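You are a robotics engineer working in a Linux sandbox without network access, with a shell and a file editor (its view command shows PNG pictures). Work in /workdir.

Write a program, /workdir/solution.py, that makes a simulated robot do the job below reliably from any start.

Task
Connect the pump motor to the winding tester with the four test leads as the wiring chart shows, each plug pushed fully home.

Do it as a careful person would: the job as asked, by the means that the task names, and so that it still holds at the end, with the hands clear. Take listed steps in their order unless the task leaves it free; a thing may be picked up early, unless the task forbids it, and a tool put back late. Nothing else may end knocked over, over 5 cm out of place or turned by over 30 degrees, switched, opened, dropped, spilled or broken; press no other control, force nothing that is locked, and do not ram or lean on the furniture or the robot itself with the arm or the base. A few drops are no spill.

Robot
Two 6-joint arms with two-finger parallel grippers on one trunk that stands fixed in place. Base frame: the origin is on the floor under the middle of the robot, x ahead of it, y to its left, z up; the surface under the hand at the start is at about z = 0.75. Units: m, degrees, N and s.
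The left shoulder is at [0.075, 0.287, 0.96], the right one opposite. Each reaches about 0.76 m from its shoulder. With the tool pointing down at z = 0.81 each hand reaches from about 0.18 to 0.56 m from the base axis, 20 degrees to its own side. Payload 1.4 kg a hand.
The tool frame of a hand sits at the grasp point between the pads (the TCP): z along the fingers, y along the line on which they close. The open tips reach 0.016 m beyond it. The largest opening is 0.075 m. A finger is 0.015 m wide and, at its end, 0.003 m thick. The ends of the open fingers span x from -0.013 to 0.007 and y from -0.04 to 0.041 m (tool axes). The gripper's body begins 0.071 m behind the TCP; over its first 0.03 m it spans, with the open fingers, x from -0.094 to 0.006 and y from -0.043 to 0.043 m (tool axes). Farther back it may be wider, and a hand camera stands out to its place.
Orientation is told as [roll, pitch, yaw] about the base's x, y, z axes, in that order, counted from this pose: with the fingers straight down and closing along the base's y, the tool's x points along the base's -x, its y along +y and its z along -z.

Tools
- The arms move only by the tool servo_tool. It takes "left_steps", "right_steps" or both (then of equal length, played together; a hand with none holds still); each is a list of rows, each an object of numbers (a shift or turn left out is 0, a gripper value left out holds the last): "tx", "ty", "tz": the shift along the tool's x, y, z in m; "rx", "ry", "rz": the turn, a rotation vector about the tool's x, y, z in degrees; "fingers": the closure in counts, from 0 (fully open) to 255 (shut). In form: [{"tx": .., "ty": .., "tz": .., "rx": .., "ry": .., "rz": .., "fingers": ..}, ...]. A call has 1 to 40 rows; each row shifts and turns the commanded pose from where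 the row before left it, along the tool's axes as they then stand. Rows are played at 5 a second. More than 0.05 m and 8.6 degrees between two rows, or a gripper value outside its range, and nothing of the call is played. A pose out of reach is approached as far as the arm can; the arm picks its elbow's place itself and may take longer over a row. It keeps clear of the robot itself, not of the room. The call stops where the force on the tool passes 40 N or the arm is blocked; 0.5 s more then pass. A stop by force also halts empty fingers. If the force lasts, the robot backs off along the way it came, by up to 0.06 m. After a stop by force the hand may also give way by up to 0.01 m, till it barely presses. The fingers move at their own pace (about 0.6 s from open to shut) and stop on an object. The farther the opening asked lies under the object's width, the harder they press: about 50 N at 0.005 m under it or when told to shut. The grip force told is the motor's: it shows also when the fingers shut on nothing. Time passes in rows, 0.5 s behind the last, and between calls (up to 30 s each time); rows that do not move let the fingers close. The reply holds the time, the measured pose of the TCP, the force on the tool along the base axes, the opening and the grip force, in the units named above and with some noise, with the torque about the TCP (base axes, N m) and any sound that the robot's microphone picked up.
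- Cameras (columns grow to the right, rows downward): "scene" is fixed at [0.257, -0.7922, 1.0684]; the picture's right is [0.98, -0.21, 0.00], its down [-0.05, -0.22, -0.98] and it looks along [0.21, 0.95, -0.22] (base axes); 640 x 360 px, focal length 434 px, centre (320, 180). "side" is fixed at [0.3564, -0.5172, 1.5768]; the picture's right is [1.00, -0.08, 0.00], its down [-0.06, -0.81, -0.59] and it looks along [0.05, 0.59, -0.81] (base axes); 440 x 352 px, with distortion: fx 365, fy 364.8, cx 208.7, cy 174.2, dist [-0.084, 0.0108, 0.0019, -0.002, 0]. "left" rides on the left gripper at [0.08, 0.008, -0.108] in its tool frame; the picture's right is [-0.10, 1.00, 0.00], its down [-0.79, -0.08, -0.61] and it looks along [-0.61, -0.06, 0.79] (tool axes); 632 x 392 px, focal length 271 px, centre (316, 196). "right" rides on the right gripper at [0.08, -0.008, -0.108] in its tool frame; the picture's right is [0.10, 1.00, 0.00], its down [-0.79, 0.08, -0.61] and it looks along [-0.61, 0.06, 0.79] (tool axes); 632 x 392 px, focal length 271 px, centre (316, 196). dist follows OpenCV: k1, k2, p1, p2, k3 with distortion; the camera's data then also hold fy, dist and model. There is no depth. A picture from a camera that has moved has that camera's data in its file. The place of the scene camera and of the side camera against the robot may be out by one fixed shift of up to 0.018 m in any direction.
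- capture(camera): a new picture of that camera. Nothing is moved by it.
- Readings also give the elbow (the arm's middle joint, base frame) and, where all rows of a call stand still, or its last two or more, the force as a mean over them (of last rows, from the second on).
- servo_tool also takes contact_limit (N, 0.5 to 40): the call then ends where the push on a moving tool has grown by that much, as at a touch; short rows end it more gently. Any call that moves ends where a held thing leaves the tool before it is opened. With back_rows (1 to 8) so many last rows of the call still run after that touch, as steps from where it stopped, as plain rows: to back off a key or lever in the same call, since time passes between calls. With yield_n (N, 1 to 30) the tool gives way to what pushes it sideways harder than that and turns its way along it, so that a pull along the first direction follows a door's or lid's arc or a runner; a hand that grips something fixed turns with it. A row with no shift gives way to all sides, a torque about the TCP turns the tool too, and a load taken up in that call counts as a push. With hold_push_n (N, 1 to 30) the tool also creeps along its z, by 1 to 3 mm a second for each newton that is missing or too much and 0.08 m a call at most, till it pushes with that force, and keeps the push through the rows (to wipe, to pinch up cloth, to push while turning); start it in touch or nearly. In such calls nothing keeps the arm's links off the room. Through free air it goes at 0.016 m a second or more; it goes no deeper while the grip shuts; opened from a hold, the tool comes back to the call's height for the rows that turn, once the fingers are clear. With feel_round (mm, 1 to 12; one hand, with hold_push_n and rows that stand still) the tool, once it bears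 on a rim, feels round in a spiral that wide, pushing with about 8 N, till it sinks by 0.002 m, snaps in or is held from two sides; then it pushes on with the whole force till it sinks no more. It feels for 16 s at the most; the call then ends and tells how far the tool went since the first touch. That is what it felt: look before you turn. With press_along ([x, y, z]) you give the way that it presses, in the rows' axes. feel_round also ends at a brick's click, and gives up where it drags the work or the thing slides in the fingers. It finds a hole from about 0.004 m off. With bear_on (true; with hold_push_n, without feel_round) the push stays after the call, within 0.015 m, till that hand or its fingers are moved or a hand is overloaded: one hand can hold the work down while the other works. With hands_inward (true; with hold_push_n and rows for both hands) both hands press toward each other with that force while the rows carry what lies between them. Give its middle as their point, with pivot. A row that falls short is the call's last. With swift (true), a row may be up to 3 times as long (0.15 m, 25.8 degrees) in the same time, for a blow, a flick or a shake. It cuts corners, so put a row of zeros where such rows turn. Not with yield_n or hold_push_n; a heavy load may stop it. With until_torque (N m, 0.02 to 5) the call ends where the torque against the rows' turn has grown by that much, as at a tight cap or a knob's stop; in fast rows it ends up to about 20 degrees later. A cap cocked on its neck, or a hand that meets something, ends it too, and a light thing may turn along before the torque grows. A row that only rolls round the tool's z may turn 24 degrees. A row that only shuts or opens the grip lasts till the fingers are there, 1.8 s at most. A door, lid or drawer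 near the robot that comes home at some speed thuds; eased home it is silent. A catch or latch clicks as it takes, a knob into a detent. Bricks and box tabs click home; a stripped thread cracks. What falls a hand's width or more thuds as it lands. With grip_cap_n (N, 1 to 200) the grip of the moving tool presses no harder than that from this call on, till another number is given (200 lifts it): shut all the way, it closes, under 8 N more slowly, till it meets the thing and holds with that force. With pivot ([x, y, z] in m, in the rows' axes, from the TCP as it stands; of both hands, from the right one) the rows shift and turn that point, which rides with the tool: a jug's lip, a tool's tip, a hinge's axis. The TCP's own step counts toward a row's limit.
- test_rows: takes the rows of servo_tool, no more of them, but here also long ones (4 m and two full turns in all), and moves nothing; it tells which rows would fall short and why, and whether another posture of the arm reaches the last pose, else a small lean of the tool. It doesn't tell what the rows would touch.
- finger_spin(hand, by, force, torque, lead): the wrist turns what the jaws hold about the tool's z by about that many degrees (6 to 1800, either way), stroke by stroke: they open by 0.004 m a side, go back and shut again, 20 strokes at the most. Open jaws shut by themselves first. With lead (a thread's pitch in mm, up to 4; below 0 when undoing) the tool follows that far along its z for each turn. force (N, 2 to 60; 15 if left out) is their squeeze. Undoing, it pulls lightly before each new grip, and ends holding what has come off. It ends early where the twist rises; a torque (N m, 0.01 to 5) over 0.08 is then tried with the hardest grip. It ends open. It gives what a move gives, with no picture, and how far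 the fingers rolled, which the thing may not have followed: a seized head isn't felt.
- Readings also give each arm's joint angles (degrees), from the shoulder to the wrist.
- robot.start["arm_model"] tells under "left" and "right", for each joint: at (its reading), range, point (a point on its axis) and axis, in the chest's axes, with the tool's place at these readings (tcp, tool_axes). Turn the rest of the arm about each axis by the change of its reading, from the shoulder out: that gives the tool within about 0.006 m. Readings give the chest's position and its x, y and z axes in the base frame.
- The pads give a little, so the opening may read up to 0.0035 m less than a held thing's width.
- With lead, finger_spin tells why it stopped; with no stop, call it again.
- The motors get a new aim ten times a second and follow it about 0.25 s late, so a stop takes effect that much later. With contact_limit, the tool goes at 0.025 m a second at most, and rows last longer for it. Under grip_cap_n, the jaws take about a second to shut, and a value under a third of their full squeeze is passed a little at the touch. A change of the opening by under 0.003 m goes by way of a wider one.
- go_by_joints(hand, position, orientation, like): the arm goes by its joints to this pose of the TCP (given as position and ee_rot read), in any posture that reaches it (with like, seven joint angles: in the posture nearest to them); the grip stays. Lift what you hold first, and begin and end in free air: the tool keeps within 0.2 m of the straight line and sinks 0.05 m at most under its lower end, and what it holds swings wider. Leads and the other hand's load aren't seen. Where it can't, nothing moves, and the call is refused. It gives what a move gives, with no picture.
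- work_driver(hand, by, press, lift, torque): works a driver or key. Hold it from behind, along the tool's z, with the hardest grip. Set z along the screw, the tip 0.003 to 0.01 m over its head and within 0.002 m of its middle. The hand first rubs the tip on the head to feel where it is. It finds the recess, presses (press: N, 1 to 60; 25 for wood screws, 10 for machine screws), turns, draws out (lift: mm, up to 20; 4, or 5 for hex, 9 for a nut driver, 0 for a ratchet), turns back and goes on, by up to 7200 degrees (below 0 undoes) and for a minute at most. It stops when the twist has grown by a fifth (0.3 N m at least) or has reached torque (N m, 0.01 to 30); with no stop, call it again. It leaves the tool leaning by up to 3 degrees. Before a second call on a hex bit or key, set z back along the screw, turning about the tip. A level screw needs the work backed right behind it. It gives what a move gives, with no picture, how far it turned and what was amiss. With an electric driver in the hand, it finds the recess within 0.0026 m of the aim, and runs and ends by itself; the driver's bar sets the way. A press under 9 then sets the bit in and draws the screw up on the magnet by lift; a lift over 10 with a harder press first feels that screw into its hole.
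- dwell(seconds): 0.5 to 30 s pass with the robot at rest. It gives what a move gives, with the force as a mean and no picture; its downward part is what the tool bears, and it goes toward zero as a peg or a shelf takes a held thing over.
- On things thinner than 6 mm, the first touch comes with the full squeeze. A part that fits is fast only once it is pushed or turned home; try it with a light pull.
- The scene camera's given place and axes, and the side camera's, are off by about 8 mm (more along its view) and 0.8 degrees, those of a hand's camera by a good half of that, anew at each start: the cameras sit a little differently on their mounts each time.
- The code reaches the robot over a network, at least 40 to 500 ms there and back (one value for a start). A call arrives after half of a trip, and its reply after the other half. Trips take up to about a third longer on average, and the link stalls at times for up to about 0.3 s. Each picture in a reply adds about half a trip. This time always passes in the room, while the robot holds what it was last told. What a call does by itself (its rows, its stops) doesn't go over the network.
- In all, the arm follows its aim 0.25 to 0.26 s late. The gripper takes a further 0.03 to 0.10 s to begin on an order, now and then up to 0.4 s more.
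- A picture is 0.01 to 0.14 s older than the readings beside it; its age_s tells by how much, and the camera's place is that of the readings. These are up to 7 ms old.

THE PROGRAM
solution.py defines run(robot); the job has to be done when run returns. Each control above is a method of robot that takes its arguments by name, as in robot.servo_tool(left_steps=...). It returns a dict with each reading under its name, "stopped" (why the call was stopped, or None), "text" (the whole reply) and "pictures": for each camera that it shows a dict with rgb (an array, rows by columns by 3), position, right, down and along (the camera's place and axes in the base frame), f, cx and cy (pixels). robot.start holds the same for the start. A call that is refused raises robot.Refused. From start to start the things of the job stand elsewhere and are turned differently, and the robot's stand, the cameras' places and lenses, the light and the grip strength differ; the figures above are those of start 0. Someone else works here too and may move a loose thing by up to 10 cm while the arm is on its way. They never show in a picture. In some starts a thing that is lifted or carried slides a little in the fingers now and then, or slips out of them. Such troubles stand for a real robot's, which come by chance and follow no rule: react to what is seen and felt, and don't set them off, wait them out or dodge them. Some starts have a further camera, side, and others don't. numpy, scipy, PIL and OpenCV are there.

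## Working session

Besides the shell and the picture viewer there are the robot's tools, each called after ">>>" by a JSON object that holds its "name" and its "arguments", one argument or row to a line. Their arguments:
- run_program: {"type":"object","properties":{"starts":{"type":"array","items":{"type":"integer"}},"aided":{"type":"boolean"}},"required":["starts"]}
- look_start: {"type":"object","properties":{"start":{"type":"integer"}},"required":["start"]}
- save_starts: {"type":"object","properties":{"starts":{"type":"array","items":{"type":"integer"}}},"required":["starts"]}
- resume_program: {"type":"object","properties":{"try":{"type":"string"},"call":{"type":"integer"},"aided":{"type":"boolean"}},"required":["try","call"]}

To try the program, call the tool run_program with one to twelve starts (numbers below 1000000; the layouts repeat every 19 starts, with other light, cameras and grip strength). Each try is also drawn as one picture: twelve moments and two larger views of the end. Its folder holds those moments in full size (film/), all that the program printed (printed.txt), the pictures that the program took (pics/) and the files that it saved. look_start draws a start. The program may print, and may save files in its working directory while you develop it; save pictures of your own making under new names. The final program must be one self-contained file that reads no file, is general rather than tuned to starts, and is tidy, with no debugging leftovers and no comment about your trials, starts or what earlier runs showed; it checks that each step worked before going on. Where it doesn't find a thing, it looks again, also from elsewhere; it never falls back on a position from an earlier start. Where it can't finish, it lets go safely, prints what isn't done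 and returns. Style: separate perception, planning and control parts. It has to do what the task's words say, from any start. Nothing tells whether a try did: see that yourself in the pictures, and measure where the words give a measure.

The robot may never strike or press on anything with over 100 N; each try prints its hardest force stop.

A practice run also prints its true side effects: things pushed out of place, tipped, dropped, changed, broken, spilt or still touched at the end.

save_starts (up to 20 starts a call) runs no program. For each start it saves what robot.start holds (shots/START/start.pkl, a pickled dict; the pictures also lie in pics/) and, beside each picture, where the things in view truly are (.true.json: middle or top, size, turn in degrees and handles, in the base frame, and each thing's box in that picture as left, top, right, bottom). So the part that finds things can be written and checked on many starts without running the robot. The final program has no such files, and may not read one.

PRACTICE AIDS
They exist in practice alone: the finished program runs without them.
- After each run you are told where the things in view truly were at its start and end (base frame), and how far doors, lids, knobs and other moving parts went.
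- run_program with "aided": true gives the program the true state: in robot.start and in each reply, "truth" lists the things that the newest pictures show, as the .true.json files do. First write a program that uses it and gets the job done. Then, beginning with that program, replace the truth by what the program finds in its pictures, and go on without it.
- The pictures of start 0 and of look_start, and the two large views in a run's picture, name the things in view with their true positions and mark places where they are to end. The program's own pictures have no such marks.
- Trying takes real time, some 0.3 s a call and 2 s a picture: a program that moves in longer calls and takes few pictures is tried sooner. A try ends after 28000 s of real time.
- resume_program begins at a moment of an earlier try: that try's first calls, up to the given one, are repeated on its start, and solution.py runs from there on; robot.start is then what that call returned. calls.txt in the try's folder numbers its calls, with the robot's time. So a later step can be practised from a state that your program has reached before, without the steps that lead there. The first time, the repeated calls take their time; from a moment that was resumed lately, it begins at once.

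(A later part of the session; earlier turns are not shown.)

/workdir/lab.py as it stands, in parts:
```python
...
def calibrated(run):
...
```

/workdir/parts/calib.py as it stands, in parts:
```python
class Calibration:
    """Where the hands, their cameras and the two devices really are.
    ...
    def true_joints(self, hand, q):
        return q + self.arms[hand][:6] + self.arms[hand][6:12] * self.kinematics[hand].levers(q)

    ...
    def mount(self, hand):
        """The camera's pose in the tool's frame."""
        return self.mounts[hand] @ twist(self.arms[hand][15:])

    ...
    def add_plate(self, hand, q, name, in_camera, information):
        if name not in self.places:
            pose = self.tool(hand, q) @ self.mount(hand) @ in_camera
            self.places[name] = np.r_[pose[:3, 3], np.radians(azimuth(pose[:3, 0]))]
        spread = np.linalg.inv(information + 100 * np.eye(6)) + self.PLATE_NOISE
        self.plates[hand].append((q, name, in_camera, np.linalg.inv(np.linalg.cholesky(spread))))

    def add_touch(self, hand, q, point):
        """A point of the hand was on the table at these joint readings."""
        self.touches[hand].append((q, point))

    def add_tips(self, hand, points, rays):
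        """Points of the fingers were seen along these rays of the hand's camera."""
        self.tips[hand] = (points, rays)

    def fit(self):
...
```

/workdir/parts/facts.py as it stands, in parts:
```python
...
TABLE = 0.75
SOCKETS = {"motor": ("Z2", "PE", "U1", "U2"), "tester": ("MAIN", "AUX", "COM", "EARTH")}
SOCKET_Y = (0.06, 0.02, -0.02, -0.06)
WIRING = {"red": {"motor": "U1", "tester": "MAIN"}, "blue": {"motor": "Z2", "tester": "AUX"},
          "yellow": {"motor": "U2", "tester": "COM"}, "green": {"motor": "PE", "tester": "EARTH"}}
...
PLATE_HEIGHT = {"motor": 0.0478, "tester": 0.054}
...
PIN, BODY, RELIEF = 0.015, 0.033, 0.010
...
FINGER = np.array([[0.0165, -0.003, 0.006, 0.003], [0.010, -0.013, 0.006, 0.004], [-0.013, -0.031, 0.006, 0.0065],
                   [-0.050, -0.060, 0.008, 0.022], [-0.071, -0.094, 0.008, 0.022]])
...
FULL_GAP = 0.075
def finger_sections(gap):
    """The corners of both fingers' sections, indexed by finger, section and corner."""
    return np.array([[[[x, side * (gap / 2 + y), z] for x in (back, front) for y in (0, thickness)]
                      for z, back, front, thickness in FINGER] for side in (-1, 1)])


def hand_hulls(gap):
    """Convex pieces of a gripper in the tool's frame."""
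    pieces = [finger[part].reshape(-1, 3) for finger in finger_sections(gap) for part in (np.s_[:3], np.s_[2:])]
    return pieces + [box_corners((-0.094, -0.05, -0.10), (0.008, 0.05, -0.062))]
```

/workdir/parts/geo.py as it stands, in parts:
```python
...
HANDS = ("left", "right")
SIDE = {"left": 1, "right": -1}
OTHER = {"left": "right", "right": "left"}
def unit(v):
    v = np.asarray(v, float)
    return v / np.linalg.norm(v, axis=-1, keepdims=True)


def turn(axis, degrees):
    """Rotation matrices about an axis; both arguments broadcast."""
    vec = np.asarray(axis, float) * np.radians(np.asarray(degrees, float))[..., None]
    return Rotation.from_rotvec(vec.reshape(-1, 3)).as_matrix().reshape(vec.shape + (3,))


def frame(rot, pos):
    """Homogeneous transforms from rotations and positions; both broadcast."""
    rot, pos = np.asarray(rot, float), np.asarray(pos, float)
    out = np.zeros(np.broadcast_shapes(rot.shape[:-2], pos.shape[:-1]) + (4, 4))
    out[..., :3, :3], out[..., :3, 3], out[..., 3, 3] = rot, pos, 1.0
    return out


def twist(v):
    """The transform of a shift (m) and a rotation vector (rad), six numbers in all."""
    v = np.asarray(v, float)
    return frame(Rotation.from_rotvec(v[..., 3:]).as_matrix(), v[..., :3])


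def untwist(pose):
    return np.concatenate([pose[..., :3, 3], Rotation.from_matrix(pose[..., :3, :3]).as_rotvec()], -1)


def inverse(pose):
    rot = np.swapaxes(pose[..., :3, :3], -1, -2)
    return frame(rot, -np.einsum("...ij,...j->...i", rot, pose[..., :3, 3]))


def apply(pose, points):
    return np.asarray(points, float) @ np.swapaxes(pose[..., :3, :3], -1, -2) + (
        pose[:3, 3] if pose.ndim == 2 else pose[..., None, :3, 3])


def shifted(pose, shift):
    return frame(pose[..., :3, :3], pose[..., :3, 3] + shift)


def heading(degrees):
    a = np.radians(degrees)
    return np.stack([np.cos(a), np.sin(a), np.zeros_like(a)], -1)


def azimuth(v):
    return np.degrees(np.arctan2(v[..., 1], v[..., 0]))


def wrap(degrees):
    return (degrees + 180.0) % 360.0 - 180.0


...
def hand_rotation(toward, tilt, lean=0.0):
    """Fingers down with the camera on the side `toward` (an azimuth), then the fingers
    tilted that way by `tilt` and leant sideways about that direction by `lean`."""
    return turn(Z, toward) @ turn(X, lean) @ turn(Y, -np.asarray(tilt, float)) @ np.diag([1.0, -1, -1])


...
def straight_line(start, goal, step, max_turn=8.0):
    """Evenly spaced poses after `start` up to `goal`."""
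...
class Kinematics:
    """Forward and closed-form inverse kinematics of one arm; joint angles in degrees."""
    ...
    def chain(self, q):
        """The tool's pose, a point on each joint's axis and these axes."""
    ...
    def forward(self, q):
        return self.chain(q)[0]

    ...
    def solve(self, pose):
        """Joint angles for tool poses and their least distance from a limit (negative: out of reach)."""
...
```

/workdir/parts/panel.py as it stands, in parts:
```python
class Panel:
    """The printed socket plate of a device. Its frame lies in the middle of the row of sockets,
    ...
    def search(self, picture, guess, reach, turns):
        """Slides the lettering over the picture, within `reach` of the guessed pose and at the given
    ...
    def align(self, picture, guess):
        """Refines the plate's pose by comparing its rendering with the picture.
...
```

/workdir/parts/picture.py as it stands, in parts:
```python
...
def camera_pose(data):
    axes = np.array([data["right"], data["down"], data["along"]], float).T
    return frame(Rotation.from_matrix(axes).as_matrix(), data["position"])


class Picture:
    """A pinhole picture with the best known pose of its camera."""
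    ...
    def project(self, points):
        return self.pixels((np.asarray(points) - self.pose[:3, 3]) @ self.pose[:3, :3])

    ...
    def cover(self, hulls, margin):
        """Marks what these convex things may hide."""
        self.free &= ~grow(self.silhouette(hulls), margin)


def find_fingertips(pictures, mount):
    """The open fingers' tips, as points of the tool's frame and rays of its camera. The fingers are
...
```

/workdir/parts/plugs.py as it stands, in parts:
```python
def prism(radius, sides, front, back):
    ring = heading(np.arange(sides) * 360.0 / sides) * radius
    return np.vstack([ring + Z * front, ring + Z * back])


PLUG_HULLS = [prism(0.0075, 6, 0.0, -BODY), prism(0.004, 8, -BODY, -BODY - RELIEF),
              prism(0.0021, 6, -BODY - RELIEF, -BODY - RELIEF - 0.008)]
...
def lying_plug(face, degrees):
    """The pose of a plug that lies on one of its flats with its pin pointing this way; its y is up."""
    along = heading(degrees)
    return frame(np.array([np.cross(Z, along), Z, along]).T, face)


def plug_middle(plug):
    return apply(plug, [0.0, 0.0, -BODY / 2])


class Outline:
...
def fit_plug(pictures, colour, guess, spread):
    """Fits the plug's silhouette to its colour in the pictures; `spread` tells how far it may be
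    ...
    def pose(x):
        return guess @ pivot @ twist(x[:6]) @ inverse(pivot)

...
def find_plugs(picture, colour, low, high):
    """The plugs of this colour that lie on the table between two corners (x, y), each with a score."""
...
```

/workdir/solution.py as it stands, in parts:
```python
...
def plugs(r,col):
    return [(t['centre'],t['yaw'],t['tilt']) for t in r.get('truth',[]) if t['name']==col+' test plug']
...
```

View /workdir/viz/a.png

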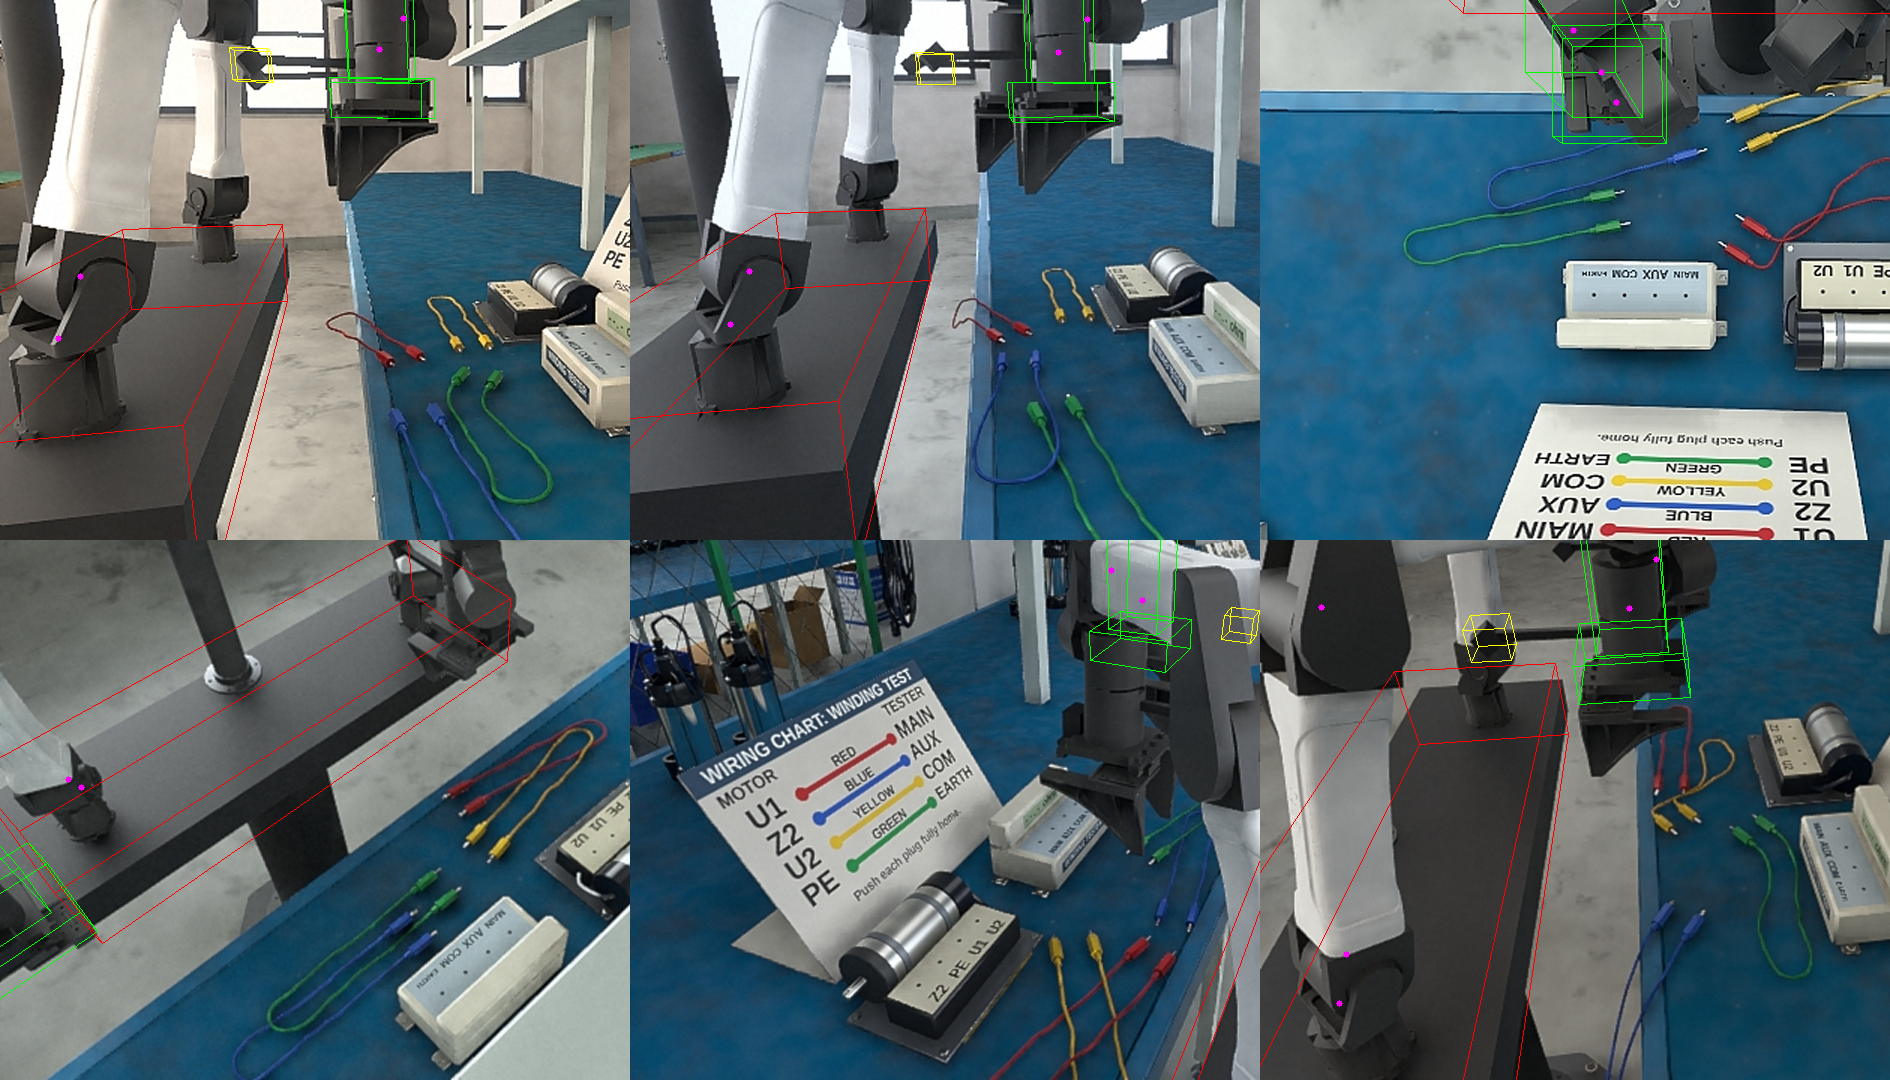

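```bash
cd /workdir; cat >> parts/facts.py <<'E'


# Boxes (low and high corner) in the frame of each device's plate, and in the base frame.
DEVICE_BOXES = {
    "motor": [((-0.041, -0.09, -0.1), (0.024, 0.09, 0.0)), ((-0.068, -0.112, -0.1), (0.1, 0.112, -0.041)),
              ((0.026, -0.105, -0.1), (0.095, 0.1, 0.03))],
    "tester": [((-0.046, -0.096, -0.1), (0.068, 0.096, 0.0)), ((-0.04, -0.115, -0.1), (0.06, 0.115, -0.047)),
               ((0.028, -0.096, -0.1), (0.068, 0.096, 0.038))]}
CHART_BOX = ((0.1, -1.0, -0.1), (1.0, 1.0, 0.4))
STAND_BOX = ((-0.3, -0.5, 0.0), (0.165, 0.5, 0.865))
E
cat > parts/plan.py <<'E'


# ======================================================================================
# Planning
# ======================================================================================

PICK_GAP, HELD_GAP = 0.030, 0.0135
GRIP_BACK = 0.010
HOVER = 0.008


def best(cost):
    """The index of the least cost, or None if all are infinite."""
    return int(np.argmin(cost)) if np.isfinite(cost).any() else None


def shortfall(value, wanted, least):
    """A cost that grows from 0 at the wanted value to 1 at the least one and is infinite below."""
    return np.where(value < least, np.inf, np.clip((wanted - value) / (wanted - least), 0, 1) ** 2)


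def combinations(*values):
    return np.array(list(itertools.product(*values)), float).T


def hand_points(gap):
    """Points on a gripper, and spheres (x, y, z, radius) around its motor and camera."""
    points = []
    for z in (0.0165, 0.010, 0.0, -0.013, -0.03, -0.05, -0.071):
        back, front, thickness = (np.interp(-z, -FINGER[:, 0], FINGER[:, i]) for i in (1, 2, 3))
        points += [[x, side * (gap / 2 + y), z, 0.0] for side in (-1, 1) for y in (0.0, thickness)
                   for x in np.linspace(back, front, 2 + int((front - back) / 0.025))]
    points += [[x, y, z, 0.0] for x in (-0.094, -0.043, 0.008) for y in (-0.05, 0, 0.05) for z in (-0.1, -0.071)]
    return np.array(points + [[-0.044, 0, -0.12, 0.036], [-0.044, 0, -0.165, 0.045], [0.087, 0, -0.117, 0.022],
                              [0.055, 0, -0.115, 0.012], [0.025, 0, -0.115, 0.012]])


def hand_spheres(gap):
    fingers = [[x, side * (gap / 2 + y), z, radius] for side in (-1, 1) for x, y, z, radius in (
        (-0.002, 0.002, 0.005, 0.013), (-0.012, 0.003, -0.018, 0.021), (-0.015, 0.008, -0.05, 0.028),
        (-0.06, 0.008, -0.06, 0.032))]
    body = [[x, y, -0.083, 0.034] for x in (-0.068, -0.02) for y in (-0.025, 0.025)]
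    return np.vstack([fingers, body, hand_points(gap)[-5:]])


def box_distance(points, pose, low, high):
    beyond = np.abs(apply(inverse(pose), points) - np.add(low, high) / 2) - np.subtract(high, low) / 2
    return np.linalg.norm(np.maximum(beyond, 0), axis=-1) + np.minimum(beyond.max(-1), 0)


class Room:
    """What the arms have to keep clear of, and the poses that they can take in it."""

    def __init__(self, calibration):
        self.calibration = calibration
        self.plugged = set()

    def socket(self, colour, device):
        index = SOCKETS[device].index(WIRING[colour][device])
        return apply(self.calibration.device(device), [0.0, SOCKET_Y[index], 0.0])

    def boxes(self, but=None):
        boxes = [(np.eye(4), *STAND_BOX)]
        for name in self.calibration.places:
            boxes += [(self.calibration.device(name), *box) for box in DEVICE_BOXES[name] + [CHART_BOX]]
        return boxes + [(frame(np.eye(3), self.socket(*end)), (-0.008, -0.008, 0.0), (0.008, 0.008, 0.06))
                        for end in self.plugged if end != but]

    def spheres(self, hand, q, on_hand):
        """Centres and radii for the arm and for these spheres of its hand."""
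        calibration = self.calibration
        tool, joints, _ = calibration.kinematics[hand].chain(calibration.true_joints(hand, q))
        links = [joints[..., i, :] + share * (joints[..., i + 1, :] - joints[..., i, :])
                 for i in (1, 2) for share in (0.25, 0.5, 0.75, 1.0)] + [joints[..., 4, :]]
        centres = np.concatenate([np.stack(links, -2), apply(tool, on_hand[:, :3])], -2)
        return centres + calibration.arms[hand][12:15], np.r_[[0.05] * 8, 0.04, on_hand[:, 3]]

    def clearances(self, hand, q, gap, other=None, but=None):
        """The arm's distance from the table, from what stands on it, and from the other arm, which is
        given by its joints and its gap."""
        centres, radii = self.spheres(hand, q, hand_points(gap))
        table = (centres[..., 2] - radii).min(-1) - TABLE
        things = np.min([(box_distance(centres, *box) - radii).min(-1) for box in self.boxes(but)], 0)
        if other is None:
            return table, things, np.ones_like(table)
        centres, radii = self.spheres(hand, q, hand_spheres(gap))
        others, sizes = self.spheres(OTHER[hand], other[0], hand_spheres(other[1]))
        apart = np.linalg.norm(centres[..., None, :] - others, axis=-1) - radii[:, None] - sizes
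        return table, things, apart.min((-1, -2))

    def strain(self, hand, tools, gap, height=(0.0, -1.0), other=None, but=None):
        """A cost for each tool pose: how near it takes the arm to its limits and to obstacles.
        `height` is the wanted and the least distance from the table."""
        q, margin = self.calibration.joints(hand, tools)
        cost = shortfall(margin, 9.0, 2.0)
        open_ = np.isfinite(cost)
        if open_.any():
            table, things, arm = self.clearances(hand, q[open_], gap, other, but)
            cost[open_] += shortfall(table, *height) + shortfall(things, 0.009, 0.002) + shortfall(arm, 0.05, 0.02)
        return cost

    def route(self, hand, start, goal, gap, other):
        """Joint waypoints from start to goal: straight if that is clear, else by raised detours."""
        ends = np.array([start, goal])
        wanted = np.minimum([0.035, 0.012, 0.035], np.min(self.clearances(hand, ends, gap, other), 1) - 0.001)

        def cost(a, b):
            q = np.linspace(a, b, 3 + int(np.abs(b - a).max() / 4))
            lack = np.maximum(wanted - np.min(self.clearances(hand, q, gap, other), 1), 0)
            return np.abs(b - a).max() + 2e4 * lack.sum() + 1e6 * (lack > np.maximum(0.7 * wanted, 0.002)).any()

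        options = [(cost(start, goal), [goal])]
        if options[0][0] > np.abs(goal - start).max():
            back, aside, up = combinations((0, 0.06, 0.12), (0, 0.08), (0, 0.05, 0.11, 0.18))
            detours = []
            for q in (start, (start + goal) / 2, goal):
                tools = shifted(self.calibration.tool(hand, q), np.c_[-back, aside * SIDE[hand], up])
                vias, margin = self.calibration.joints(hand, tools)
                detours += [(cost(start, via), cost(via, goal), via) for via in vias[margin > 1.0]]
            options += [(out + home + 10, [via, goal]) for out, home, via in detours]
            firsts = sorted(detours, key=lambda d: d[0] + 0.05 * d[1])[:5]
            lasts = sorted(detours, key=lambda d: d[1] + 0.05 * d[0])[:5]
            options += [(a[0] + cost(a[2], b[2]) + b[1] + 20, [a[2], b[2], goal]) for a in firsts for b in lasts]
        price, waypoints = min(options, key=lambda option: option[0])
        return waypoints if price < 1e6 else None


def grasp_pose(plug, tilt, lean=0.0, skew=0.0, gap=PICK_GAP):
    """The tool's pose with its open fingers astride a lying plug, 1 mm over the table, and the
    plug's pose in the tool's frame once they have shut."""
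    toward = azimuth(plug[..., :3, 2]) + skew
    rot = hand_rotation(toward, tilt, lean)
    along = heading(toward)
    corners = finger_sections(gap)[:, :2].reshape(-1, 3) @ np.swapaxes(rot, -1, -2)
    up = hand_rotation(toward, 0.0, lean)[..., :, 2] * -1
    middle = plug[..., :3, 3] - plug[..., :3, 2] * BODY / 2
    rise = (TABLE + 0.001 - corners[..., 2].min(-1) - middle[..., 2]) / up[..., 2]
    ahead = np.einsum("...ij,...j->...i", corners, along).max(-1)
    tool = frame(rot, middle + up * rise[..., None] + along * (BODY / 2 - GRIP_BACK - ahead)[..., None])
    held = frame(np.stack([np.cross(up, along), up, along], -1), middle + along * BODY / 2)
    return tool, inverse(tool) @ held


def upright(in_hand, socket, toward):
    """The tool's pose that puts the held plug home in the socket, the fingers pointing `toward`."""
    down = in_hand[..., :3, 2]
    ahead = unit(Z - down * down[..., 2:])
    rot = turn(Z, toward) @ np.stack([ahead, np.cross(ahead, down), -down], -2)
    return frame(rot, socket - np.einsum("...ij,...j->...i", rot, in_hand[..., :3, 3]))


def standoff(home):
    """The pose in front of and above a socket, from which the hand comes and to which it leaves."""
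    return shifted(home, 0.045 * Z - 0.05 * unit(home[..., :3, 2] * [1, 1, 0]))


def plan_insertion(room, hand, in_hand, colour, device):
    """The cost and the heading of the best way for this hand to put a plug in."""
    swing = np.arange(-45.0, 46.0, 5.0)
    toward = azimuth(room.calibration.device(device)[:3, 0]) + swing
    home = upright(in_hand, room.socket(colour, device), toward)
    cost = (swing / 45) ** 2 + room.strain(hand, home, 0.024, (0.025, 0.006), but=(colour, device))
    cost += room.strain(hand, shifted(home, (PIN + HOVER) * Z), HELD_GAP) + room.strain(hand, standoff(home), 0.024)
    return cost.min(), toward[cost.argmin()]


def view_poses(mount, target, distance, around, elevation, roll, above=20.0):
    """Tool poses whose camera sees the target from these directions, `above` the picture's middle."""
    back = heading(around) * np.cos(np.radians(elevation))[..., None] + Z * np.sin(np.radians(elevation))[..., None]
    right = unit(np.cross(back, Z))
    rot = np.stack([right, np.cross(right, back), -back], -1) @ turn(Z, roll) @ turn(X, -above)
    return frame(rot, target + back * distance[..., None]) @ inverse(mount)


def plan_watch(room, hand, socket, toward, other):
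    """A pose from which this hand's camera sees from the side how the other hand puts a plug in."""
    distance, aside, elevation, roll = combinations((0.17, 0.2, 0.24, 0.28), (85, 100, 115, 130, 145),
                                                    (28, 38, 48, 58), range(-180, 180, 20))
    target = socket + 0.02 * Z
    tools = view_poses(room.calibration.mount(hand), target, distance, toward + SIDE[hand] * aside, elevation, roll)
    cost = 10 * distance + ((aside - 110) / 40) ** 2 + ((elevation - 36) / 30) ** 2
    cost += 2 * room.strain(hand, tools, FULL_GAP, (0.06, 0.03), other)
    eyes = (tools @ room.calibration.mount(hand))[:, :3, 3]
    for end in room.plugged:
        for height in (0.005, 0.02, 0.035):
            ray = unit(eyes - socket)
            beside = np.linalg.norm(np.cross(ray, room.socket(*end) + height * Z - socket), axis=-1)
            cost += 3 * np.clip((0.02 - beside) / 0.008, 0, 1) * (ray @ (room.socket(*end) - socket) > 0)
    index = best(cost)
    return None if index is None else tools[index]


def direct_grasps(room, hand, plug):
    """Grasps after which the plug can be put in: costs, tool poses and poses in the hand."""
    tilt, lean, skew = combinations((24, 28, 32), (-10, 0, 10), (-16, -8, 0, 8, 16))
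    tools, in_hand = grasp_pose(plug, tilt, lean, skew)
    cost = ((tilt - 30) / 8) ** 2 + (lean / 10) ** 2 + (skew / 14) ** 2
    cost += room.strain(hand, tools, PICK_GAP) + room.strain(hand, shifted(tools, 0.05 * Z), PICK_GAP)
    return cost, tools, in_hand


def carrying_grasps(room, hand, plug):
    """Any grasps by which the plug can be moved on the table, with their tilts and skews."""
    tilt, skew = combinations((-30, -20, -10, 0, 10, 20, 30), (-15, 0, 15, 165, 180, 195))
    tools, in_hand = grasp_pose(plug, tilt, np.zeros_like(tilt), skew)
    cost = ((tilt - 15) / 40) ** 2 + (wrap(2 * skew) / 35) ** 2
    cost += room.strain(hand, tools, PICK_GAP) + room.strain(hand, shifted(tools, 0.05 * Z), PICK_GAP)
    return cost, tools, in_hand
E
cat > parts/arms.py <<'E'


# ======================================================================================
# Control
# ======================================================================================

class Setback(Exception):
    """A step did not work; the job goes on from a fresh look."""


def reported_pose(reading, hand):
    rot = Rotation.from_euler("xyz", reading[hand + "_ee_rot"], degrees=True).as_matrix()
    return frame(rot @ np.diag([-1.0, 1.0, -1.0]), reading[hand + "_position"])


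class Arms:
    """Moves the hands to true poses and takes their cameras' pictures."""

    def __init__(self, robot):
        self.robot, self.reading = robot, robot.start
        chest = np.array(robot.start["chest position"])
        self.kinematics = {hand: Kinematics(robot.start["arm_model"][hand], chest, SIDE[hand]) for hand in HANDS}
        mounts = {hand: inverse(reported_pose(robot.start, hand)) @ camera_pose(robot.start["pictures"][hand])
                  for hand in HANDS}
        self.calibration = Calibration(self.kinematics, mounts)
        self.room = Room(self.calibration)

    def joints(self, hand):
        return self.kinematics[hand].solve(reported_pose(self.reading, hand))[0]

    def tool(self, hand):
        return self.calibration.tool(hand, self.joints(hand))

    def gap(self, hand):
        return float(self.reading[hand + "_finger_gap"])

    def state(self, hand):
        return self.joints(hand), self.gap(hand)

    def play(self, rows, **options):
        """Plays rows for one or both hands; tells whether they ran to their end."""
        count = max(map(len, rows.values()))
        for first in range(0, count, 40):
            steps = {hand + "_steps": (own + [{"tx": 0.0}] * count)[first:min(first + 40, count)]
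                     for hand, own in rows.items()}
            self.reading = self.robot.servo_tool(**steps, **options)
            if self.reading["stopped"]:
                return False
        return True

    def rows(self, hand, path):
        """The rows that lead the hand from where it is through these joint readings."""
        poses = self.kinematics[hand].forward(np.vstack([self.joints(hand), path]))
        steps = untwist(inverse(poses[:-1]) @ poses[1:]) * np.r_[[1.0] * 3, [180 / np.pi] * 3]
        return [dict(zip(("tx", "ty", "tz", "rx", "ry", "rz"), map(float, step))) for step in steps]

    def line(self, hand, goal, step=0.02, **options):
        """Moves the tool straight to a pose."""
        path, margin = self.calibration.joints(hand, straight_line(self.tool(hand), goal, step, 6.0))
        if margin.min() < -3.0:
            raise Setback("a pose is out of reach")
        return self.play({hand: self.rows(hand, path)}, **options)

    def settle(self, hand, goal, within, tries=4):
        """Moves to a pose and makes up for what the soft joints leave short."""
        for _ in range(tries):
            if not self.line(hand, goal):
                raise Setback("the hand was stopped")
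            if np.linalg.norm((self.tool(hand) - goal)[:3, 3] * [1, 1, 0.4]) < within:
                break

    def way(self, hand, goal, step):
        """Rows along a clear route to a pose."""
        target, margin = self.calibration.joints(hand, goal)
        waypoints = margin > -2 and self.room.route(hand, self.joints(hand), target, self.gap(hand),
                                                    self.state(OTHER[hand]))
        if not waypoints:
            raise Setback("there is no clear way")
        path = []
        for a, b in zip([self.joints(hand)] + waypoints, waypoints):
            poses = self.kinematics[hand].forward(np.linspace(a, b, 21))
            speed = 20 * untwist(inverse(poses[:-1]) @ poses[1:])
            count = max(np.linalg.norm(speed[:, :3], axis=1).max() / step,
                        np.linalg.norm(speed[:, 3:], axis=1).max() / np.radians(min(8.0, 240 * step)))
            path += list(np.linspace(a, b, 2 + int(count))[1:])
        return self.rows(hand, np.array(path))

    def travel(self, goals, step=0.035, gap=None):
        """Moves one or both hands to poses along clear routes, opening the fingers to `gap`."""
        rows = {hand: self.way(hand, goal, step) for hand, goal in goals.items()
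                if np.abs(self.tool(hand) - goal).max() > 0.006 or gap is not None and abs(self.gap(hand) - gap) > 0.003}
        for own in rows.values():
            own[0].update({} if gap is None else {"fingers": closure(gap)})
        if rows and not self.play(rows):
            raise Setback("the hand was stopped on its way")
        if any(np.linalg.norm((self.tool(hand) - goal)[:3, 3]) > 0.02 for hand, goal in goals.items()):
            raise Setback("the hand fell short")

    def grip(self, hand, gap):
        self.play({hand: [{"fingers": closure(gap)}]})
        return self.gap(hand)

    def look(self, hand):
        data = self.robot.capture(camera=hand)["pictures"][hand]
        picture = Picture(data, self.tool(hand) @ self.calibration.mount(hand))
        picture.cover([apply(self.tool(hand), hull) for hull in hand_hulls(self.gap(hand))], 3)
        picture.cover([apply(self.tool(OTHER[hand]), hull) for hull in hand_hulls(self.gap(OTHER[hand]))], 4)
        return picture


def closure(gap):
    return float(np.clip(round(255 * (1 - gap / FULL_GAP)), 0, 255))
E
cat > parts/job.py <<'E'


class Job:
    def __init__(self, robot):
        self.arms = Arms(robot)
        self.calibration, self.room = self.arms.calibration, self.arms.room
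        self.panels = {name: Panel(name) for name in SOCKETS}

    def rest(self, hand):
        return frame(hand_rotation(180, 0), [0.29, 0.34 * SIDE[hand], 1.0])

    def overview(self, hand):
        return frame(hand_rotation(180, -4), [0.32, 0.13 * SIDE[hand], 0.97])

    def sight_plates(self, hand, picture, names, search=False):
        """Measures the plates in a picture for the calibration; returns what was found."""
        found = {}
        for name in names:
            guess = self.calibration.device(name) if name in self.calibration.places else None
            if guess is None:
                guess = frame(np.eye(3), [0.55, 0.0, TABLE + PLATE_HEIGHT[name]])
                guess, score = self.panels[name].search(picture, guess, (0.12, 0.42), range(-24, 25, 4))
            elif search:
                guess, score = self.panels[name].search(picture, guess, (0.04, 0.04), range(-8, 9, 4))
            else:
                score = 1.0
            result = self.panels[name].align(picture, guess) if score > 0.42 else None
            trace("plate", hand, name, score, result and result[2])
            if result and result[2] > 0.86:
                self.calibration.add_plate(hand, self.arms.joints(hand), name, *result[:2])
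                found[name] = result[:2]
        return found

    def survey(self):
        pictures = {hand: [] for hand in HANDS}
        for toward, tilt, x, y, z in ((180, -8, 0.42, 0.14, 1.0), (125, 0, 0.43, 0.14, 0.94), (235, 0, 0.40, 0.16, 0.95),
                                      (180, -35, 0.46, 0.15, 0.93), (180, -4, 0.32, 0.13, 0.97)):
            self.arms.travel({hand: frame(hand_rotation(180 + (toward - 180) * SIDE[hand], tilt), [x, y * SIDE[hand], z])
                              for hand in HANDS}, gap=FULL_GAP)
            for hand in HANDS:
                pictures[hand].append(self.arms.look(hand))
                self.sight_plates(hand, pictures[hand][-1], SOCKETS, search=True)
                self.calibration.fit()
        for hand in HANDS:
            tips = find_fingertips(pictures[hand], self.calibration.mounts[hand])
            if tips:
                self.calibration.add_tips(hand, *tips)
        self.calibration.fit()
        trace("survey", self.calibration.places, self.calibration.arms)

    def find_loose(self):
        self.arms.travel({hand: self.overview(hand) for hand in HANDS}, gap=FULL_GAP)
        found = []
        for hand in HANDS:
            picture = self.arms.look(hand)
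            found += [(score, colour, plug) for colour in WIRING
                      for plug, score in find_plugs(picture, colour, (0.2, -0.5), (0.6, 0.5))]
        loose = {colour: [] for colour in WIRING}
        for score, colour, plug in sorted(found, key=lambda f: -f[0]):
            if all(np.linalg.norm(plug_middle(plug) - plug_middle(known)) > 0.014 for known in loose[colour]):
                loose[colour].append(plug)
                trace("loose", colour, plug[:3, 3], azimuth(plug[:3, 2]), score)
        return loose

    def find_again(self, hand, colour, plug):
        picture = self.arms.look(hand)
        place = plug_middle(plug)
        found = [f for f, _ in find_plugs(picture, colour, place - 0.06, place + 0.06)]
        if not found:
            raise Setback("the plug is not where it was")
        return min(found, key=lambda f: np.linalg.norm(plug_middle(f) - place))

    def pick(self, hand, colour, plug, grasps):
        """Grips a lying plug and lifts it; returns its pose in the tool's frame."""
        arms = self.arms

        def choose():
            cost, tools, in_hand = grasps(self.room, hand, plug)
            index = best(cost)
            if index is None:
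                raise Setback("the plug cannot be gripped")
            return tools[index], in_hand[index]

        arms.travel({OTHER[hand]: self.rest(OTHER[hand])})
        for _ in range(3):
            tool, _ = choose()
            arms.travel({hand: shifted(tool, 0.035 * Z)}, gap=PICK_GAP)
            plug = self.find_again(hand, colour, plug)
            before, (tool, in_hand) = tool, choose()
            trace("hover", plug[:3, 3], azimuth(plug[:3, 2]), (tool - before)[:3, 3])
            if np.abs(tool - before)[:3, 3].max() < 0.015 and np.abs(tool - before).max() < 0.2:
                break
        arms.settle(hand, shifted(tool, 0.016 * Z), 0.0012)
        touched = not arms.line(hand, shifted(tool, -0.009 * Z), 0.004, contact_limit=4)
        at = arms.tool(hand)
        trace("touch", touched, (at - tool)[:3, 3])
        if touched and abs(at[2, 3] - tool[2, 3]) < 0.006:
            corners = finger_sections(PICK_GAP)[:, :2].reshape(-1, 3)
            self.calibration.add_touch(hand, arms.joints(hand), corners[apply(at, corners)[:, 2].argmin()])
        arms.line(hand, shifted(at, 0.001 * Z))
        gap = arms.grip(hand, 0.0)
        picture = arms.look(hand)
        plug, fits = fit_plug([picture], colour, arms.tool(hand) @ in_hand, [0.001, 0.0015, 0.005, 0.03, 0.03, 0.1])
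        trace("gripped", gap, untwist(inverse(arms.tool(hand) @ in_hand) @ plug), fits)
        in_hand = inverse(arms.tool(hand)) @ plug
        if not 0.011 < gap < 0.0165:
            arms.grip(hand, PICK_GAP)
            arms.line(hand, shifted(arms.tool(hand), 0.05 * Z))
            raise Setback("the grip is not on the plug")
        arms.line(hand, shifted(arms.tool(hand), 0.05 * Z))
        return in_hand

    def anchored(self, hand, device):
        """A picture whose camera is placed by the plate in it."""
        picture = self.arms.look(hand)
        found = self.sight_plates(hand, picture, [device])
        if found:
            in_camera, information = found[device]
            expected = inverse(picture.pose) @ self.calibration.device(device)
            prior = np.diag(1 / np.array([0.002, 0.002, 0.002, 0.008, 0.008, 0.008]) ** 2)
            change = np.linalg.solve(information + prior, information @ untwist(inverse(expected) @ in_camera))
            picture.pose = self.calibration.device(device) @ inverse(expected @ twist(change))
            trace("anchor", hand, change)
        return picture

    def insert(self, hand, colour, device, in_hand):
        arms, watcher = self.arms, OTHER[hand]
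        cost, toward = plan_insertion(self.room, hand, in_hand, colour, device)
        socket = self.room.socket(colour, device)
        home = upright(in_hand, socket, toward)
        arms.travel({hand: standoff(home)}, step=0.025)
        self.anchored(hand, device)
        self.calibration.fit()
        socket = self.room.socket(colour, device)
        arms.settle(hand, shifted(upright(in_hand, socket, toward), (PIN + HOVER) * Z), 0.002)
        watch = plan_watch(self.room, watcher, socket, toward, arms.state(hand))
        if watch is not None:
            arms.travel({watcher: watch})
        for attempt in range(2):
            pictures = [self.anchored(hand, device), self.anchored(watcher, device)]
            tool = pictures[0].pose @ inverse(self.calibration.mount(hand))
            plug, fits = fit_plug(pictures, colour, tool @ in_hand, [0.0015, 0.004, 0.004, 0.12, 0.03, 0.1])
            trace("held", untwist(inverse(tool @ in_hand) @ plug), fits, "tip", apply(plug, PIN * Z) - socket, plug[:3, 2])
            overlay(pictures, plug)
            in_hand = inverse(tool) @ plug
            goal = shifted(upright(in_hand, socket, toward), (PIN + 0.003) * Z) @ inverse(tool) @ arms.tool(hand)
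            arms.settle(hand, goal, 0.0004)
        start = arms.tool(hand)
        arms.play({hand: [{"tx": 0.0}] * 3}, hold_push_n=20, feel_round=4, press_along=[float(v) for v in -start[2, :3]])
        trace("pushed", (arms.tool(hand) - start)[:3, 3])
        pictures = [self.anchored(hand, device), self.anchored(watcher, device)]
        plug, fits = fit_plug(pictures, colour, arms.tool(hand) @ in_hand, [0.0015, 0.004, 0.004, 0.12, 0.03, 0.1])
        trace("seated", plug[:3, 3] - socket, plug[:3, 2], fits)
        overlay(pictures, plug)
        arms.grip(hand, 0.026)
        arms.line(hand, shifted(arms.tool(hand), -0.03 * heading(toward)))
        arms.line(hand, standoff(standoff(home)))
        self.room.plugged.add((colour, device))
        arms.travel({watcher: self.rest(watcher)})

    def carry(self, hand, in_hand, plug):
        """Lays the held plug down in this pose."""
        arms = self.arms
        tool = plug @ inverse(in_hand)
        arms.travel({hand: shifted(tool, 0.04 * Z)}, step=0.025)
        arms.line(hand, shifted(tool, 0.012 * Z))
        arms.line(hand, shifted(tool, -0.008 * Z), 0.004, contact_limit=4)
        arms.line(hand, shifted(arms.tool(hand), 0.001 * Z))
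        arms.grip(hand, 0.026)
        arms.line(hand, shifted(arms.tool(hand), 0.05 * Z))
E
cat > parts/debug.py <<'E'


import pickle, time
np.set_printoptions(precision=4, suppress=True, linewidth=220)
DBG = {"n": 0, "log": None, "calls": [], "img": 0}


def trace(*a):
    if DBG["log"] is None: DBG["log"] = open("trace.txt", "w")
    print("[%d]" % DBG["n"], *[np.round(v, 4) if isinstance(v, float) else str(v).replace("\n", "") for v in a], file=DBG["log"], flush=True)


def overlay(pictures, plug):
    ims = []
    for p in pictures:
        c = np.clip(p.project(plug_middle(plug)), [80, 80], p.size - 80).astype(int)
        im = p.rgb.copy(); im[~p.free] = im[~p.free] * 0.85 + [25, 0, 25]
        im = cv2.resize(im[c[1] - 80:c[1] + 80, c[0] - 80:c[0] + 80], None, fx=3, fy=3, interpolation=cv2.INTER_CUBIC)
        for hull in PLUG_HULLS[:2] + [prism(0.002, 8, PIN, 0)]:
            uv = (p.project(apply(plug, hull)) - c + 80) * 3 + 1
            cv2.polylines(im, [cv2.convexHull(np.int32(uv * 8))], True, (255, 0, 255), 1, cv2.LINE_8, 3)
        ims.append(im)
    DBG["img"] += 1
    cv2.imwrite("ov_%03d.png" % DBG["n"], np.clip(np.hstack(ims)[..., ::-1], 0, 255).astype(np.uint8))


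class Spy:
    def __init__(s, robot):
        s.robot = robot; s.start = robot.start; s.Refused = getattr(robot, "Refused", Exception)
        DBG["calls"].append(("start", {}, {k: v for k, v in robot.start.items()}))

    def __getattr__(s, name):
        def call(**k):
            r = getattr(s.robot, name)(**k); DBG["n"] += 1
            DBG["calls"].append((name, k, {a: ({c: {x: y for x, y in p.items() if x != "rgb"} for c, p in v.items()} if a == "pictures" else v) for a, v in r.items()}))
            if name == "servo_tool":
                hs = [h for h in HANDS if h + "_steps" in k]
                extra = [l for l in r["text"].split("\n") if not l.startswith(("left", "right", "chest", "clock"))]
                trace("  servo", hs, len(k[hs[0] + "_steps"]), {a: b for a, b in k.items() if "steps" not in a} or "", "t", r["clock"], [(r[h + "_position"], r[h + "_wrist_force"], r[h + "_finger_gap"]) for h in hs], r["stopped"] or "", extra or "")
            elif "truth" in r:
                now = {(t["name"][0], tuple(t["centre"]), t["yaw"], t["tilt"]) for t in r["truth"] if t["name"].endswith("plug")}
                trace("  capture", k["camera"], sorted(now - DBG.setdefault("seen", set()))); DBG["seen"] |= now
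            else:
                trace("  " + name, k)
            return r
        return call

    def save(s):
        pickle.dump(DBG["calls"], open("calls.pkl", "wb"))
E
cat > build.sh <<'E'
#!/bin/sh
# usage: build.sh main-part...
cd /workdir; cat parts/geo.py parts/facts.py parts/ink.py parts/picture.py parts/panel.py parts/plugs.py parts/calib.py parts/plan.py parts/arms.py parts/job.py "$@" > solution.py
E
chmod +x build.sh; cat > e3.py <<'E'


def run(robot):
    robot = Spy(robot)
    try:
        job = Job(robot); job.survey()
        for colour, device in (("yellow", "motor"), ("yellow", "tester"), ("red", "motor"), ("red", "tester"), ("green", "tester"), ("blue", "tester")):
            try:
                loose = job.find_loose()
                options = []
                for plug in loose[colour]:
                    for hand in HANDS:
                        cost, tools, in_hand = direct_grasps(job.room, hand, plug)
                        i = best(cost)
                        if i is not None:
                            c2 = plan_insertion(job.room, hand, in_hand[i], colour, device)
                            trace("option", colour, device, hand, plug[:3, 3], cost[i], c2)
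                            options.append((cost[i] + c2[0], hand, plug))
                options = [o for o in options if np.isfinite(o[0])]
                if not options: continue
                _, hand, plug = min(options, key=lambda o: o[0])
                in_hand = job.pick(hand, colour, plug, direct_grasps)
                job.insert(hand, colour, device, in_hand)
                robot.capture(camera="scene")
            except Setback as e:
                trace("SETBACK", e)
                break
    finally:
        robot.save()
E
./build.sh parts/debug.py e3.py; cat > fake.py <<'E'
import os; os.environ['OMP_NUM_THREADS']='1'; os.environ['OPENBLAS_NUM_THREADS']='1'
import pickle,sys,numpy as np,time
import solution as S
from lab import calibrated,find_plugs
cal,pics=calibrated('006_start0'); room=S.Room(cal)
for h in S.HANDS:
    for toward, tilt, x, y, z in ((180, -8, 0.42, 0.14, 1.0), (125, 0, 0.43, 0.14, 0.94), (235, 0, 0.40, 0.16, 0.95),(180, -35, 0.46, 0.15, 0.93), (180, -4, 0.32, 0.13, 0.97),(180,0,0.29,0.34,1.0)):
        T=S.frame(S.hand_rotation(180 + (toward - 180) * S.SIDE[h], tilt), [x, y * S.SIDE[h], z]); q,m=cal.joints(h,T); print(h,q.round(),m.round(),np.round(room.clearances(h,q,0.075,(q,0.075)),3),np.abs(cal.tool(h,q)-T).max().round(5))
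plug=S.lying_plug([0.417,0.08,S.LYING],270)
t=time.time(); cost,tools,ih=S.direct_grasps(room,'left',plug); i=S.best(cost); print(cost[i],tools[i],ih[i],time.time()-t)
for c in S.WIRING:
  for d in S.SOCKETS:
    for h in S.HANDS:
        t=time.time(); k,tw=S.plan_insertion(room,h,ih[i],c,d); o=''
        if np.isfinite(k):
            home=S.upright(ih[i],room.socket(c,d),tw); q=cal.joints(h,S.shifted(home,0.02*S.Z))[0]
            w=S.plan_watch(room,S.OTHER[h],room.socket(c,d),tw,(q,0.0135)); 
            if w is not None: e=(w@cal.mount(S.OTHER[h]))[:3,3]-room.socket(c,d); o=(np.linalg.norm(e).round(2),S.azimuth(e).round(),w[:3,3].round(2),cal.joints(S.OTHER[h],w)[0].round())
            r=room.route(h,cal.joints(h,S.shifted(tools[i],0.05*S.Z))[0],cal.joints(h,S.standoff(home))[0],0.0135,None); o=(o,r and len(r))
        print(c,d,h,room.socket(c,d).round(2),np.round(k,2),tw.round(),o,round(time.time()-t,2))
E
python fake.py
```

```text
left [22. 31. 61. 82. 93. 24.] 6.0 [0.225 0.11  0.142] 7e-05
left [ 25.  40.  61.  80.  89. -28.] 8.0 [0.174 0.104 0.082] 5e-05
left [15. 24. 83. 74. 89. 72.] 14.0 [0.183 0.113 0.145] 5e-05
left [ 23.  15. 104.  29. 103.  21.] 59.0 [0.163 0.117 0.162] 7e-05
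left [29. 13. 92. 72. 91. 31.] 16.0 [0.203 0.117 0.12 ] 7e-05
left [ -9.   1. 100.  80.  89.  -7.] 8.0 [0.234 0.119 0.506] 7e-05
right [24. 30. 62. 78. 93. 24.] 10.0 [0.224 0.109 0.108] 0.00021
right [ 27.  38.  63.  77.  90. -28.] 11.0 [0.174 0.103 0.049] 0.00021
right [17. 23. 84. 70. 90. 72.] 18.0 [0.184 0.113 0.123] 0.00022
right [ 25.  14. 105.  26. 103.  21.] 62.0 [0.163 0.116 0.129] 0.00017
right [31. 12. 94. 68. 92. 31.] 20.0 [0.203 0.117 0.091] 0.00021
right [ -7.  -0. 101.  77.  90.  -8.] 11.0 [0.233 0.118 0.504] 0.0002
0.0625 [[-0.     -1.     -0.      0.417 ]
 [-0.8829  0.     -0.4695  0.103 ]
 [ 0.4695  0.     -0.8829  0.767 ]
 [ 0.      0.      0.      1.    ]] [[-0.      0.4695  0.8829  0.0154]
 [-1.      0.     -0.      0.    ]
 [-0.     -0.8829  0.4695  0.0201]
 [ 0.      0.      0.      1.    ]] 0.008157730102539062
red motor left [0.55 0.17 0.8 ] 0.0 -1.0 ((np.float64(0.26), np.float64(-116.0), array([0.55, 0.08, 0.89]), array([25., 62., 55., 25., 46., 95.])), 1) 0.06
red motor right [0.55 0.17 0.8 ] 0.01 4.0 ((np.float64(0.22), np.float64(119.0), array([0.55, 0.26, 0.86]), array([-14.,  68.,  48.,  68.,  36.,  45.])), 2) 0.34
red tester left [ 0.56 -0.05  0.8 ] 0.0 -1.0 ((np.float64(0.25), np.float64(-116.0), array([ 0.53, -0.16,  0.87]), array([-2., 51., 91., 12., 25., 88.])), 2) 0.41
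red tester right [ 0.56 -0.05  0.8 ] 0.0 -1.0 ((np.float64(0.22), np.float64(129.0), array([0.54, 0.03, 0.86]), array([13., 49., 89.,  7., 47., 98.])), 2) 0.39
blue motor left [0.55 0.25 0.8 ] 0.0 -1.0 ((np.float64(0.25), np.float64(-116.0), array([0.54, 0.15, 0.87]), array([ 31.,  69.,  55.,   3.,  46., 106.])), 1) 0.04
blue motor right [0.55 0.25 0.8 ] inf -46.0  0.0
blue tester left [ 0.56 -0.09  0.8 ] 0.0 -1.0 ((np.float64(0.25), np.float64(-116.0), array([ 0.53, -0.2 ,  0.87]), array([-7., 54., 85., 26., 23., 77.])), 2) 0.4
blue tester right [ 0.56 -0.09  0.8 ] 0.0 -1.0 ((np.float64(0.22), np.float64(129.0), array([ 0.54, -0.01,  0.86]), array([ 17.,  50.,  86.,   4.,  50., 103.])), 2) 0.4
yellow motor left [0.55 0.13 0.8 ] 0.0 -1.0 ((np.float64(0.26), np.float64(-116.0), array([0.54, 0.04, 0.89]), array([21., 58., 62., 26., 44., 90.])), 2) 0.41
yellow motor right [0.55 0.13 0.8 ] 0.0 -1.0 ((np.float64(0.25), np.float64(114.0), array([0.54, 0.25, 0.87]), array([-14.,  74.,  39.,  79.,  27.,  33.])), 2) 0.34
yellow tester left [ 0.56 -0.13  0.8 ] 0.0 -1.0 ((np.float64(0.25), np.float64(-116.0), array([ 0.53, -0.24,  0.87]), array([-12.,  57.,  76.,  42.,  22.,  65.])), 2) 0.39
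yellow tester right [ 0.56 -0.13  0.8 ] 0.0 -1.0 ((np.float64(0.21), np.float64(129.0), array([ 0.55, -0.04,  0.86]), array([20., 57., 75.,  3., 49., 86.])), 2) 0.39
green motor left [0.55 0.21 0.8 ] 0.0 -1.0 ((np.float64(0.26), np.float64(-116.0), array([0.55, 0.12, 0.89]), array([29., 67., 45., 27., 48., 99.])), 1) 0.05
green motor right [0.55 0.21 0.8 ] 0.31 24.0 ((np.float64(0.21), np.float64(139.0), array([0.53, 0.29, 0.85]), array([-20.,  51.,  84.,  31.,  33.,  47.])), 2) 0.37
green tester left [ 0.56 -0.17  0.8 ] 0.01 -6.0 ((np.float64(0.25), np.float64(-121.0), array([ 0.53, -0.27,  0.88]), array([-16.,  62.,  61.,  60.,  27.,  40.])), 2) 0.4
green tester right [ 0.56 -0.17  0.8 ] 0.0 -1.0 ((np.float64(0.21), np.float64(129.0), array([ 0.55, -0.08,  0.86]), array([24., 60., 69.,  4., 51., 90.])), 2) 0.4
```

```bash
cd /workdir; ls parts; wc -l solution.py; tail -32 solution.py; python -c "import solution"
```

```text
arms.py
calib.py
debug.py
facts.py
geo.py
ink.py
job.py
panel.py
picture.py
plan.py
plugs.py
1223 solution.py

    def save(s):
        pickle.dump(DBG["calls"], open("calls.pkl", "wb"))


def run(robot):
    robot = Spy(robot)
    try:
        job = Job(robot); job.survey()
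        for colour, device in (("yellow", "motor"), ("yellow", "tester"), ("red", "motor"), ("red", "tester"), ("green", "tester"), ("blue", "tester")):
            try:
                loose = job.find_loose()
                options = []
                for plug in loose[colour]:
                    for hand in HANDS:
                        cost, tools, in_hand = direct_grasps(job.room, hand, plug)
                        i = best(cost)
                        if i is not None:
                            c2 = plan_insertion(job.room, hand, in_hand[i], colour, device)
                            trace("option", colour, device, hand, plug[:3, 3], cost[i], c2)
                            options.append((cost[i] + c2[0], hand, plug))
                options = [o for o in options if np.isfinite(o[0])]
                if not options: continue
                _, hand, plug = min(options, key=lambda o: o[0])
                in_hand = job.pick(hand, colour, plug, direct_grasps)
                job.insert(hand, colour, device, in_hand)
                robot.capture(camera="scene")
            except Setback as e:
                trace("SETBACK", e)
                break
    finally:
        robot.save()
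```

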